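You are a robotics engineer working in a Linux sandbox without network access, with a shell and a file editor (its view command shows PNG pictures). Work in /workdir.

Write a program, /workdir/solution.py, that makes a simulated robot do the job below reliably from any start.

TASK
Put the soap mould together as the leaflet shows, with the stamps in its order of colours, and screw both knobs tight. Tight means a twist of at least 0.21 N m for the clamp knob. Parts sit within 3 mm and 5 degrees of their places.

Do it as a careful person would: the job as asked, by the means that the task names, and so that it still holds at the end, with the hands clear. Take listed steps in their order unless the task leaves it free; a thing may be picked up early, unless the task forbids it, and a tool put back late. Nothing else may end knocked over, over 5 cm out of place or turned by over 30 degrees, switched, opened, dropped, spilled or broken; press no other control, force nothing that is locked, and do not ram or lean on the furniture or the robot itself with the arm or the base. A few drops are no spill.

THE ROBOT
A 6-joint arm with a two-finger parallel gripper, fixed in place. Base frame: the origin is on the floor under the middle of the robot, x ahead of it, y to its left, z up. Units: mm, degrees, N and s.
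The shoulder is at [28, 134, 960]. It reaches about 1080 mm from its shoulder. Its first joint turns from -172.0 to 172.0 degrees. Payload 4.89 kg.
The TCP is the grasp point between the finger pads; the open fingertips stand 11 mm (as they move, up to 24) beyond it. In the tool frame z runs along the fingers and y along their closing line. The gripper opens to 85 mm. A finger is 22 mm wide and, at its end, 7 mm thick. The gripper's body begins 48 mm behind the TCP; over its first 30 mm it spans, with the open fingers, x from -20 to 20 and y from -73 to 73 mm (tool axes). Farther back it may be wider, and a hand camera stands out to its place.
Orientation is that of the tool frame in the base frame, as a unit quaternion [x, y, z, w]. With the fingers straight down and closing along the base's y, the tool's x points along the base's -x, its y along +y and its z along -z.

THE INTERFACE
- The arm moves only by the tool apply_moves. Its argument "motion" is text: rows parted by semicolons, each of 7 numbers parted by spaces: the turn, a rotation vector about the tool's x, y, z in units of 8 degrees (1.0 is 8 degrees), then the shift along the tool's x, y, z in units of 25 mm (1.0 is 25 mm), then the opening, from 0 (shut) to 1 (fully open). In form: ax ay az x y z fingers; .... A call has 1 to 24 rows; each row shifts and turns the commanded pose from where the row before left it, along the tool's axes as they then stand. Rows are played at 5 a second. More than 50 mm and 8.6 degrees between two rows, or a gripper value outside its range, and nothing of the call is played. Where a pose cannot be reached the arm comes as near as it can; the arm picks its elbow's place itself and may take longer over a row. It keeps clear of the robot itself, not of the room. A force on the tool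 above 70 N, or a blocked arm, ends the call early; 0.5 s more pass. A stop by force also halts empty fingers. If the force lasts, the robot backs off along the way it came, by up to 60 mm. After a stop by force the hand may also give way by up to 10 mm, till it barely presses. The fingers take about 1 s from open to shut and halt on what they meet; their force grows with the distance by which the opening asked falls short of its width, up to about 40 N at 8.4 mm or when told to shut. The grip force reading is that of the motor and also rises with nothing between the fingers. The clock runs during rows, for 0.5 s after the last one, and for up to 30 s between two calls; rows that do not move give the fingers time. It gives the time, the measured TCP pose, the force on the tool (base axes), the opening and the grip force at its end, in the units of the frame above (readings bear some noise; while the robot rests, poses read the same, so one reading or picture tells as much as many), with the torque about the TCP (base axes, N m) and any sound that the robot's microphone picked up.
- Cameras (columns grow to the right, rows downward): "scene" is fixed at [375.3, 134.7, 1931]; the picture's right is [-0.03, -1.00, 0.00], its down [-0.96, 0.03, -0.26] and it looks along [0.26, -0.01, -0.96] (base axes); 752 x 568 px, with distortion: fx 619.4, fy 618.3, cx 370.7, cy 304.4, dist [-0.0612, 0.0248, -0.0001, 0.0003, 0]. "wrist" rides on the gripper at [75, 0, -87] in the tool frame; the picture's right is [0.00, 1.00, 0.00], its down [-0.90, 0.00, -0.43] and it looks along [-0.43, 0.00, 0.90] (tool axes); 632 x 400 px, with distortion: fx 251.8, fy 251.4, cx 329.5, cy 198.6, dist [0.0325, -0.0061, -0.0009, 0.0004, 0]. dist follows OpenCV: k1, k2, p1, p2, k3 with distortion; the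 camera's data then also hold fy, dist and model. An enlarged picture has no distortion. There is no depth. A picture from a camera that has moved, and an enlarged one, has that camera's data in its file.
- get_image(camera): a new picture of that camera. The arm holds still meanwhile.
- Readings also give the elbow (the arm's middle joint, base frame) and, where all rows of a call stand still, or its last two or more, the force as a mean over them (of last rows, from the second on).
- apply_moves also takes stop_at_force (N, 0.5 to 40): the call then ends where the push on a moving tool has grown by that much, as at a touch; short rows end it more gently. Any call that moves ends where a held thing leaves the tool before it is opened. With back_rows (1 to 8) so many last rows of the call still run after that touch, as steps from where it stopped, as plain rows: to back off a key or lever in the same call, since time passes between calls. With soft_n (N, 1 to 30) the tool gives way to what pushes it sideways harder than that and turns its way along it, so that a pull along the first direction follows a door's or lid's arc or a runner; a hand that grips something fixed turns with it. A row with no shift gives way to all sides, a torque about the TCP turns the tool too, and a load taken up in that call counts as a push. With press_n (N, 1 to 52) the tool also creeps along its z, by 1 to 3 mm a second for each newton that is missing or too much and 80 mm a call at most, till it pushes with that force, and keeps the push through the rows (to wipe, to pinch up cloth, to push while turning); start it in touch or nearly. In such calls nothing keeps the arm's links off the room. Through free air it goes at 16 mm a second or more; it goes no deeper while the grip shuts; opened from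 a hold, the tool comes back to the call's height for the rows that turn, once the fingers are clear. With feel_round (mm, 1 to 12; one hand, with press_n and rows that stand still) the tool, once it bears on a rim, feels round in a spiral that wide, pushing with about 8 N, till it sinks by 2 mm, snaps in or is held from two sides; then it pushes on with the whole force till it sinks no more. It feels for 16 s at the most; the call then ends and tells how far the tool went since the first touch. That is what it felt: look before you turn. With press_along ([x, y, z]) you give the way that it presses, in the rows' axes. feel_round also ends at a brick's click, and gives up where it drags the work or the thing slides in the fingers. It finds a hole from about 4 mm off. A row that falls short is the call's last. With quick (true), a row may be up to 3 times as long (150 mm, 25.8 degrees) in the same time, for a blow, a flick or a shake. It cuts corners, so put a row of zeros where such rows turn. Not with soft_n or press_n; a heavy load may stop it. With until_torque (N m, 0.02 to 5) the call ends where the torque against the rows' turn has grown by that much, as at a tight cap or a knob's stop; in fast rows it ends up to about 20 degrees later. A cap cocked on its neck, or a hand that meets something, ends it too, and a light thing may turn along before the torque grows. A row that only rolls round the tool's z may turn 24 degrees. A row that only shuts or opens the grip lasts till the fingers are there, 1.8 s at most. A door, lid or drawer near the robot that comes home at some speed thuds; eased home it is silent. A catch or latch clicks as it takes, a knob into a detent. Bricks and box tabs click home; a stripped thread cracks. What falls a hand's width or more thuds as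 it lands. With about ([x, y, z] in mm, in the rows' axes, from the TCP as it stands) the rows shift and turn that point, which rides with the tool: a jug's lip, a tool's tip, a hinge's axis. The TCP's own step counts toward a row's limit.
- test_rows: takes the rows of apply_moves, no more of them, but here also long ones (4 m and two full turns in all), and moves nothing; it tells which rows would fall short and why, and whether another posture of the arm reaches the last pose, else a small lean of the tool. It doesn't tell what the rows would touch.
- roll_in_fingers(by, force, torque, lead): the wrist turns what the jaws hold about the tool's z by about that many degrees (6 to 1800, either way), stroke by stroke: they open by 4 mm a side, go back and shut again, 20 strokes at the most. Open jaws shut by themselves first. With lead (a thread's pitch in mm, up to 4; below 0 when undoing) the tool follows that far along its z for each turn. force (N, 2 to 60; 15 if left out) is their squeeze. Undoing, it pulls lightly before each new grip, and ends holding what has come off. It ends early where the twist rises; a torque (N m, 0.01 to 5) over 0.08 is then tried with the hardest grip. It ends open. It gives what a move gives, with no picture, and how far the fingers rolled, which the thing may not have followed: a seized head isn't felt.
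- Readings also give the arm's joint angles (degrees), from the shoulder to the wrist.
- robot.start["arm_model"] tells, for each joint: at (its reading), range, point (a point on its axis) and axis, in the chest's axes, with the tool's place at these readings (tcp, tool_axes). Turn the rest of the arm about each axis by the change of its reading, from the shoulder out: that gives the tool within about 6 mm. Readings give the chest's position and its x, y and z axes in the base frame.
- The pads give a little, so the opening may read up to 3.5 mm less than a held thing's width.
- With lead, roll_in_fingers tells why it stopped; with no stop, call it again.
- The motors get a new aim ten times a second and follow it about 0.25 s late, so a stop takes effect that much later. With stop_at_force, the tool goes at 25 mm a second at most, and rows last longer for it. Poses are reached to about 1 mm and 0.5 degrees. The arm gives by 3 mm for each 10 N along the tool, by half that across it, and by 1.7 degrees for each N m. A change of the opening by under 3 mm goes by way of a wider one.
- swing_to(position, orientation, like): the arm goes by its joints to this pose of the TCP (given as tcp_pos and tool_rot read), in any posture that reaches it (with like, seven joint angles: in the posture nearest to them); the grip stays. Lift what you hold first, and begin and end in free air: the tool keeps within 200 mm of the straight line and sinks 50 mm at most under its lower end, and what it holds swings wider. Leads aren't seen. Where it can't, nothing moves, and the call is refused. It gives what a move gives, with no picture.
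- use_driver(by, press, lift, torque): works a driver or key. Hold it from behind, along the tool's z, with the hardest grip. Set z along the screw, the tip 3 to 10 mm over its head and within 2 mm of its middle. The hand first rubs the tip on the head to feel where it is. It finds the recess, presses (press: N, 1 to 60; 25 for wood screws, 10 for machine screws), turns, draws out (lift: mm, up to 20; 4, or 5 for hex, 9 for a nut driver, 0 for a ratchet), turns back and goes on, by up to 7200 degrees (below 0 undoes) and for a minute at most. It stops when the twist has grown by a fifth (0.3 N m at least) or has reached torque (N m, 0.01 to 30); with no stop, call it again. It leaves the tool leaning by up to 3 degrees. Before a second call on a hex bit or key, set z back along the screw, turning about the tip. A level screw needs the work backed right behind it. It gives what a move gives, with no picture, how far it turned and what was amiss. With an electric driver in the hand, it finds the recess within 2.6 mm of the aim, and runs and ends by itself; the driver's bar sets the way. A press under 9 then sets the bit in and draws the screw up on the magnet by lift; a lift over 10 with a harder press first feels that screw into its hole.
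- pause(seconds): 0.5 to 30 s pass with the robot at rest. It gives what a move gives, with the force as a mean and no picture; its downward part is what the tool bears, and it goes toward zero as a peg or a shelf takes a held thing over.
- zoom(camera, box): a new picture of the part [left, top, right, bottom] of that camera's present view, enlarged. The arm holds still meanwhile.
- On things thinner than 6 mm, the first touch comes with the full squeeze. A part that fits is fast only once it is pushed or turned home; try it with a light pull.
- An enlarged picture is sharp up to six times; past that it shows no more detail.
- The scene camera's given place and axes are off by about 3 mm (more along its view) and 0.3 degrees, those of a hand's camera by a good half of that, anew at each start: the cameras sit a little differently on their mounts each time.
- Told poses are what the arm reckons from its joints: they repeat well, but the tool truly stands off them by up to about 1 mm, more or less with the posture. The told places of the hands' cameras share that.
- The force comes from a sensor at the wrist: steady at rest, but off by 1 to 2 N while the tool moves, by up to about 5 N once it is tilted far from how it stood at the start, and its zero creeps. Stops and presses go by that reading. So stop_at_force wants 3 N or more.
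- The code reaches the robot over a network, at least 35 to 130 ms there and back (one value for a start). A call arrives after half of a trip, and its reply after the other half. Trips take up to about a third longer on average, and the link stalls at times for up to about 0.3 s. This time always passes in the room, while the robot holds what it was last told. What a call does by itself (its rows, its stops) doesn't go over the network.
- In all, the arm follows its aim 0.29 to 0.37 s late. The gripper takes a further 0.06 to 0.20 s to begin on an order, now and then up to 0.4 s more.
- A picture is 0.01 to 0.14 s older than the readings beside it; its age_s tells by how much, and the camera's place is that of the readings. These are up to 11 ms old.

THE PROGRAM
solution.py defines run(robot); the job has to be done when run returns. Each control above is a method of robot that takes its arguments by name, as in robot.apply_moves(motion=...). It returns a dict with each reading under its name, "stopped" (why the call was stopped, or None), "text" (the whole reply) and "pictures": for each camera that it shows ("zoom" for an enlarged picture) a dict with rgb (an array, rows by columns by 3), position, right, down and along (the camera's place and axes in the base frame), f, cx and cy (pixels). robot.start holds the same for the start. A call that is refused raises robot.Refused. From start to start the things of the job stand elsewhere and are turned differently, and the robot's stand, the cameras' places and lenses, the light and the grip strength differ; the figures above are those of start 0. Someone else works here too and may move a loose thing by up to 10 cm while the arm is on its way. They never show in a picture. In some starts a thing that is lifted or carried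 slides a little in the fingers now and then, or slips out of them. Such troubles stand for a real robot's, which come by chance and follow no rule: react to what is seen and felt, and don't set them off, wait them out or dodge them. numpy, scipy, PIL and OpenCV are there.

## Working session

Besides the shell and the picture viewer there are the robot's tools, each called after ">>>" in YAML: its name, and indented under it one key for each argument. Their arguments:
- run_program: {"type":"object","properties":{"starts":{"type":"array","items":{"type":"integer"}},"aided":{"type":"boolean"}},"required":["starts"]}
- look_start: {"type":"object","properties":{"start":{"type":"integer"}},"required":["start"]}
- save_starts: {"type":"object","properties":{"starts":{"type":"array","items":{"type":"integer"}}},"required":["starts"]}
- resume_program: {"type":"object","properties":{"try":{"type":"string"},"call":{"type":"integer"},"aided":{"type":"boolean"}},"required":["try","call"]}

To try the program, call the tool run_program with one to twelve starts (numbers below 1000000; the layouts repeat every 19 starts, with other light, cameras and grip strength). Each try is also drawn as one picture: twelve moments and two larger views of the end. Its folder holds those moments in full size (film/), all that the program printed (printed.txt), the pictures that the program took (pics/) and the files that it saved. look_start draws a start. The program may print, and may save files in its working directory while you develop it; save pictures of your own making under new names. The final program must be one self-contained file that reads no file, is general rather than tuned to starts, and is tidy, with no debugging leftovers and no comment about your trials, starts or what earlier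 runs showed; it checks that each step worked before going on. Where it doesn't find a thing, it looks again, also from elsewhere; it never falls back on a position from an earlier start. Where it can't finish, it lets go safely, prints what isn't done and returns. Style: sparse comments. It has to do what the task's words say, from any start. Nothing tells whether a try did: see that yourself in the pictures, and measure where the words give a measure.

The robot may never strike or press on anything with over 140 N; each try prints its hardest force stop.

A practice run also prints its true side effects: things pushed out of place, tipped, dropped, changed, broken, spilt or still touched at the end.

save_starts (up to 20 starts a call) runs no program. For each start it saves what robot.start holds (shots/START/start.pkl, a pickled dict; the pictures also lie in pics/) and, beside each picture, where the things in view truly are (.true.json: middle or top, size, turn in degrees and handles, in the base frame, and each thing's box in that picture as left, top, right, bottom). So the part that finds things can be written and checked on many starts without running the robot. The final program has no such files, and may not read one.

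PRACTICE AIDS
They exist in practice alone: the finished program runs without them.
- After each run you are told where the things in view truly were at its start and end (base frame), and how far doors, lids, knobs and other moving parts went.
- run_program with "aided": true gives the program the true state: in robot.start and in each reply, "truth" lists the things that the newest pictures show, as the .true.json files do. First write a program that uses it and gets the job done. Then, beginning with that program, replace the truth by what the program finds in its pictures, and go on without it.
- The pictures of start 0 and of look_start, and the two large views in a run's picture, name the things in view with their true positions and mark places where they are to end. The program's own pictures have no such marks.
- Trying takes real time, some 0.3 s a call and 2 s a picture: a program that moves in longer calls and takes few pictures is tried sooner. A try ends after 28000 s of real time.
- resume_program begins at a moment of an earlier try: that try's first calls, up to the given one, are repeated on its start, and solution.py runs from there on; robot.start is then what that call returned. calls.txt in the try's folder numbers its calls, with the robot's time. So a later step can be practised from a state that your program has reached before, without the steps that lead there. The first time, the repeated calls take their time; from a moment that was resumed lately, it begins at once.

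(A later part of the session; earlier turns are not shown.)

View /workdir/v/k.png

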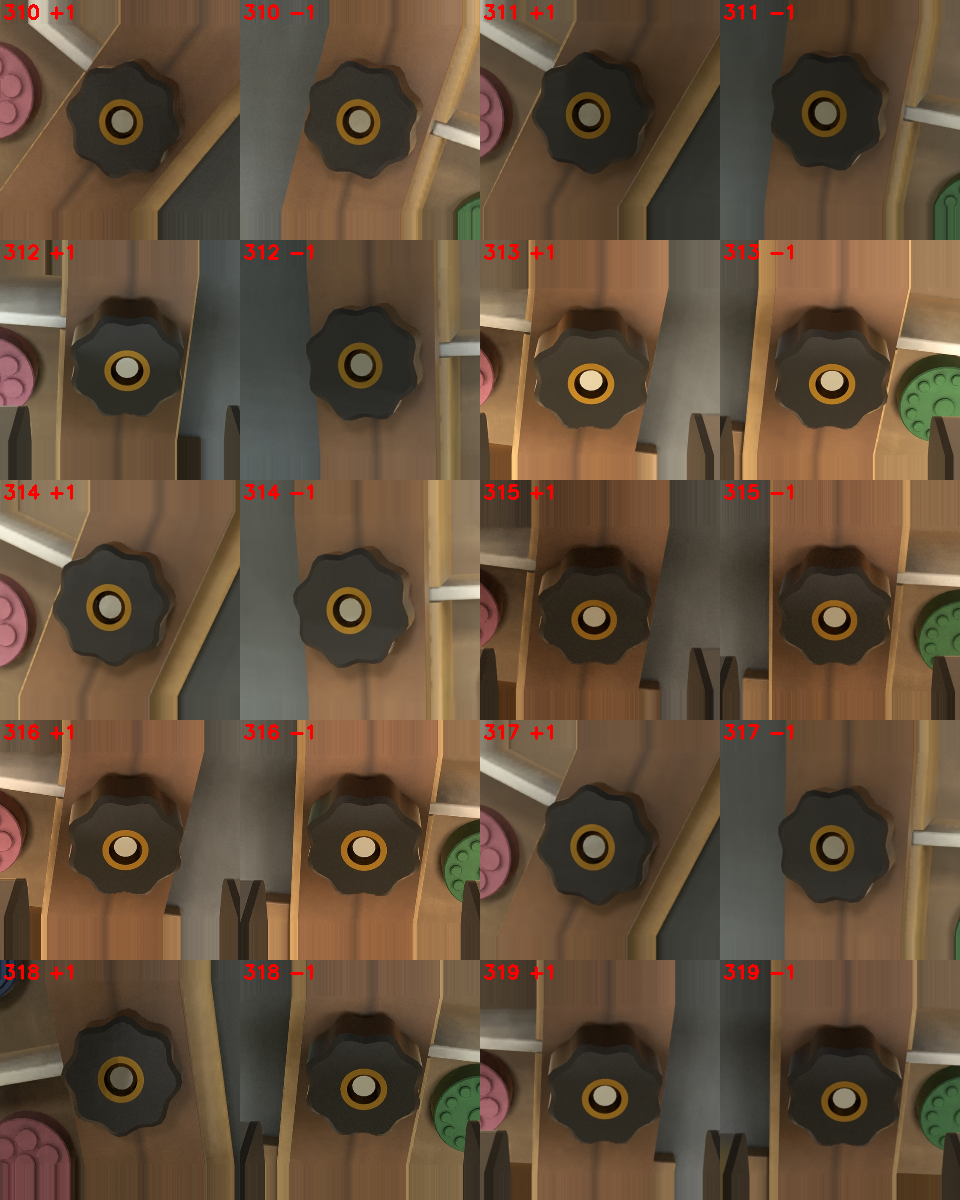

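```bash
cd /workdir && grep -n '#\|"""' solution.py | cut -c1-170; grep -n "^import\|^from\|print(" solution.py; python -m pyflakes solution.py 2>&1 | head
```

```text
1:"""Assembles the soap mould from its leaflet. Units: mm, degrees, N; poses are 4 x 4 matrices."""
14:    """A step went wrong in a way that a new look and a new try may mend."""
18:    """A part was offered to its place and did not go in."""
21:# ---------------------------------------------------------------- poses
42:    """The pose of a shift and a rotation vector in degrees."""
55:    """Shift and rotation vector from A to B, in A's axes."""
74:    """The shortest turn that takes direction u to v."""
88:    """A tool pose with the fingers down and the camera's side toward the heading."""
93:    """A box, or a cylinder round its own z."""
114:        """The share of the way from start to end at which a line enters; over 1 if it does not."""
125:        """Points all over the surface."""
145:        """The least distance to some balls, counted up to 30 mm."""
158:        """The height of the first surface under each point."""
165:# ---------------------------------------------------------------- the kit
166:# The mould's frame lies in the middle of the base's top face, x pointing away from the red mark.
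167:# A part's frame lies in its middle, x along its length, z up as it is fitted, slots toward +y.
175:RACK_SLOTS = {215: 11, 259: 11, 302: 5, 341: 5, 380: 5, 419: 5}  # places along y and widths
178:MATERIALS = {  # hue, saturation and value, with the leaflet's paper at 200
188:    """Rows of point, direction and the normals of the two faces that meet there."""
197:    """A round edge between two faces whose normals rise by these slopes."""
214:    """The edges of a counter-clockwise outline drawn out along the third axis."""
228:    """A rectangle with slots, given as (place, width), in its upper side."""
242:        self.twins = [np.eye(4)] + list(twins)  # turns that leave it the same
243:        self.flips = [np.eye(4), shift(z=2 * waist) @ turn(X, 180)]  # turns that leave it nearly the same
245:        self.solid = self.body = Solid(np.eye(4), self.size / 2, disc)  # the body hides its own far edges
248:        """How far any corner moves from one pose to the other."""
296:    """The leaflet standing with the middle of its foot at x, y; its own x runs to the right, its y up."""
300:PEGS = [(x, y) for x in (37, -37) for y in (90, 30, -30, -90)]  # in the leaflet's reading order
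309:LEAFLET_ROOM = block((-290, 290), (-150, 170), (-200, 35)).moved(leaflet_pose(150, 0, 0))  # where the leaflet may stand
314:    """Where a part belongs, and how far above that it meets its peg, slot or stud.
318:    """
325:    """The leaflet's steps, given its order of colours."""
336:    """The table and the walls round it."""
342:    """The mat, the base and the rack, in the mould's frame."""
353:# ---------------------------------------------------------------- the arm
362:    """How far the fingertips stand beyond the TCP."""
381:    """The fingers and the rest of the hand, each as points and radii in the tool's frame."""
408:        """The last joint's angle and the links as balls, or None if T is out of reach."""
429:        if fold > 238 - 45 * max(0, z @ left):  # the wrist would meet its stop or the stand
443:        """Poses from A to B in a straight line, the wrist rolling the way that its joint allows."""
457:        """Moves through the poses, one row each. True if nothing ended the move early."""
479:        """A move through free air; the reckoned aim is trimmed by the readings before and after it."""
484:        """Brings the tool as near to T as it will come. Each try starts higher, as small steps are ignored."""
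498:        """The force at rest."""
503:# ---------------------------------------------------------------- pictures and edge fitting
506:    """An enlarged picture from the hand's camera."""
517:        """Where the camera would be if it sat just as it should on the hand."""
541:        """Which points lie in the picture with neither the fingers nor the solids before them."""
550:        """A mask of the pixels that the fingers leave free."""
568:    """The hand's camera. bias is how its told pose differs from the tool's readings, in the base's axes;
569:    error is how far it truly sits from its seat on the hand."""
596:        """As few pictures as hold the points, each enlarged at least so many times."""
613:    """The edges of a shape that one view shows, and the picture's contrast across them."""
618:        self.faint = (0.3, 0.7) if shape.disc else (0, 0.5)  # the strengths that count for nothing and in full
655:        """For each sample the offset of the likeliest edge, and its strength."""
667:        """Pixels across each edge for a step of the part (six numbers) and of the camera (six more)."""
685:    """Of some small steps of the part, the one that lays most of its edges on contrast."""
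698:    """How much edge the pictures bear out, and how much is in sight; short edges count for more than their length."""
711:    """Lays a shape's edges on those in the views. Gives its pose and the share of them that is borne out.
715:    """
750:# ---------------------------------------------------------------- the bench and the ways across it
756:        self.missed = []  # tool poses in which it could not be taken
764:    """The height of what lies under a point of the mould's frame."""
771:    """What is known to stand within reach."""
778:        self.trail = []  # the last poses that the tool went to
781:        """Until parts are listed, the table's place is told by the mould's."""
809:        """How much room the hand, its load and the arm have with the tool at T."""
822:        """The corners of the lowest clear way to the goal, if there is one."""
835:            if pull is None:  # a load is carried over the table rather than over its edge
872:        """Clear tool poses from which the camera sees the target at this distance and lean from upright.
875:        """
889:# ---------------------------------------------------------------- finding things
892:    """The pictures from one place, laid out on a level plane; rows run along its x, columns along its y."""
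916:        """Where the sight lines to these points meet the plane."""
926:        """The ends of the straight edges."""
931:        """Each pixel's edge as a vector at twice its normal's angle, at most 1 long."""
940:    """Hue in degrees, saturation and value."""
946:    """The pixels of each connected patch."""
954:    """The base's pose, by its red mark."""
971:    """The leaflet's pose, by its pale margin against the table."""
995:    """The paper's colour, and the stamps' colours peg by peg, from the panel that shows the mould from above."""
1024:    """The table as the pictures from several places show it at one height: what lies at that height agrees."""
1042:        """The middles and directions of the straight edges."""
1053:        """Scores and places of round patches of the shape's colour."""
1061:        """Scores and poses of level rectangles of this size and colour."""
1086:    """Finds boards that lie aslant, by edges that the pictures from several places put in mid-air."""
1095:        """The mean edge strength, and the share of the board's colour, along lines from a to b."""
1105:        """How well the pictures show the board's wide face, for each of many poses."""
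1113:        """The ends of edges in mid-air: each end of a line in one picture is tried at every height."""
1129:        """The score and pose of the likeliest board that has this for a part of a long edge."""
1154:    """Which of a part's axes is nearest to upright."""
1159:    """The share of the part's upper face that has its colour."""
1171:    material = shape.material + " grey glint" * (shape is KNOB)  # a knob's faces mirror the light
1176:    """The ways that a part could lie at about T, level or leaning on what is under it."""
1195:    """Some views of one part."""
1201:        """The pose near T that fits best, and how sure it is by edges and colour."""
1214:        """How well the edges across a board bear this pose out: they alone tell where its slots are."""
1219:        """How a part that sat like this sits in the fingers now, and how sure that is.
1222:        """
1254:        """A stamp's top bears a pattern; its underside is plain, with a dark hole."""
1274:        """A disc at about T, lying flat and standing on its rim; a board, leaning or turned over."""
1285:        """A board at T, moved along its length to where the edges across it fit best."""
1290:        """Like fit, for a part that lies loose and may be tilted or either way up."""
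1310:        """It speaks against a pose if it hangs in the air, or if only a board's long edges bear it out."""
1318:    """Adds to the bench's list the missing parts that lie on this stretch of the table, at one of these heights."""
1323:        """The share of the sight lines through a part at T that meet a listed part of the same material."""
1355:        """Closer looks at the likeliest hints, each with its merit."""
1378:# ---------------------------------------------------------------- grips and moves
1384:ASIDE = {END: 27, LONG: 28, SHORT: 16}  # off the middle, to keep clear of the studs and the crossings
1388:    """hold is the part's pose in the tool's frame; play is how much wider than the part the fingers open.
1392:    """
1400:    """The hold with the fingertips this deep on a part; closing and entry are along the part's axes."""
1424:        if shape is BAR and closing[2]:  # the pads close on its plate, between the lips
1444:    """The fingers' opening, and the tool's poses from where it arrives to where it shuts.
1447:    """
1462:    """A board's pose at its slot's mouth, shifted and tipped over its leading corner by shares of the full angles."""
1469:    """Take the part as it lies at start with this grip, and leave it at end."""
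1476:    """Finds a way to take a part to its place, putting it down in between where one grip will not do."""
1482:        self.skews = (0,)  # leans of the pads against a part that is too far off for a square grip
1485:        """The cost of taking or leaving the part at T with this grip."""
1537:        """Free spots on the mat and the table, the roomiest and handiest first."""
1553:        """All obstacles but the table and the mat, with or without the rack."""
1558:        """Poses with the part at rest in one of these stances. A thin board stands only in the rack."""
1583:        """The pose with a board flat on the table, one long edge standing out over the table's front."""
1594:        """Where to put down a part that is held in this way."""
1604:        """Where shut fingertips should bear on a lying part, and how far to draw it into the open; or None."""
1625:        """The best first move of a way that leads through these stages, each a source of resting poses."""
1644:        """None if there is no way. Without a place, the move only takes the part out of the way."""
1664:# ---------------------------------------------------------------- looking
1667:BASE_VIEWS = (((-110, 0, 290), 180, 0), ((-40, 110, 250), 115, 0), ((-60, 0, 230), 180, 12),  # place, heading, pitch
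1672:    """Takes the camera round the bench and keeps the bench's list of parts true."""
1679:        """Takes the camera to a place in the mould's frame, or as near to it as there is room."""
1706:        """Views of the base from several sides give both its pose and the camera's seat on the hand."""
1742:        """The mat can be pushed along the table, and what stands on it goes with it."""
1758:        """A part that falls on the mould can knock a fitted stamp off its peg."""
1765:        """Looks for missing parts, first round a point if one is given, then all over the table."""
1777:        """The part in the given views, or from where the hand is."""
1783:        """Measures a part from close by. If it is no longer there, it is searched for."""
1799:        """Sees how the held part sits in the fingers. False if that is not to be made out."""
1812:# ---------------------------------------------------------------- handling
1814:# Steps of a board's leading corner at the slot's mouth: shares of the start's offsets along and across and of the
1815:# push along, millimetres across and up, and shares of the roll and pitch.
1822:WEDGING = 2.3  # the force along a board that tells that its end has missed the slot
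1827:    """Picks parts up, puts them down and fits them."""
1841:        """Takes the open fingers straight ahead to this pose, but not into anything."""
1855:        arm.set_fingers(grip.width - 14 if grip.shallow else 0)  # the tips come forward as the fingers shut
1888:        """Draws a part along with the shut fingertips pressed on it."""
1898:        """Grips a fitted side where it belongs, which sets it upright, and presses it to one wall of its groove."""
1914:        """Takes the held part to some height over T. True if it is seen how it then sits in the fingers."""
1920:        """Carries the held part round the front of the mould, rather than over its open cells."""
1957:        """Lowers the held part, with wiggles of these radii where it catches. True if it gets down to this height."""
1970:        """The held part should still sit as it did."""
1977:        """Feeds the held board into its slots corner first. False if it is left riding on their rims."""
1992:        """Lets a board fall the last bit, as pushing it from the fingers could lever a side; then presses on it."""
2013:            if shape.thin:  # seen edge-on, it shows that it has slid but hardly how
2037:        """Turns the held knob down its stud until the twist says that it is tight."""
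2049:        """Leaves the hand empty and clear after some trouble."""
2069:        """Lowers a part that is still held onto whatever is under it, and lets go."""
2075:# ---------------------------------------------------------------- the job
2077:ROUNDS = 18  # tries for each place
2078:REFITS = 4  # how often a place may be filled anew
2118:        """Puts aside the loose part that lies nearest to this one in these poses. False if none is moved."""
2133:        """One grip toward filling the place with this part. True if it has been put in."""
2163:        """True once a part is seen to sit in the place."""
2178:        """A side that leans a little in its groove keeps the other parts out."""
2186:        """Fits a part in this place. Gives the number of troubles on the way."""
2242:        except Exception as error:  # whatever goes wrong, the hand must still let go and stand clear
2:import functools
3:import itertools
5:import cv2
6:import numpy as np
7:from scipy import ndimage, optimize
8:from scipy.spatial.transform import Rotation
2201:                print("Trying again: %s." % trouble)
2211:                print("Looking again: %s." % trouble)
2243:            print("Stopped: %s." % error)
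2245:        print("Not done: no part is fitted.")
2247:        print("Not done: %s." % ", ".join(place.shape.name for place in job.left))
2249:        print("The mould is together and both knobs are tight.")
python3.13: No module named pyflakes
```

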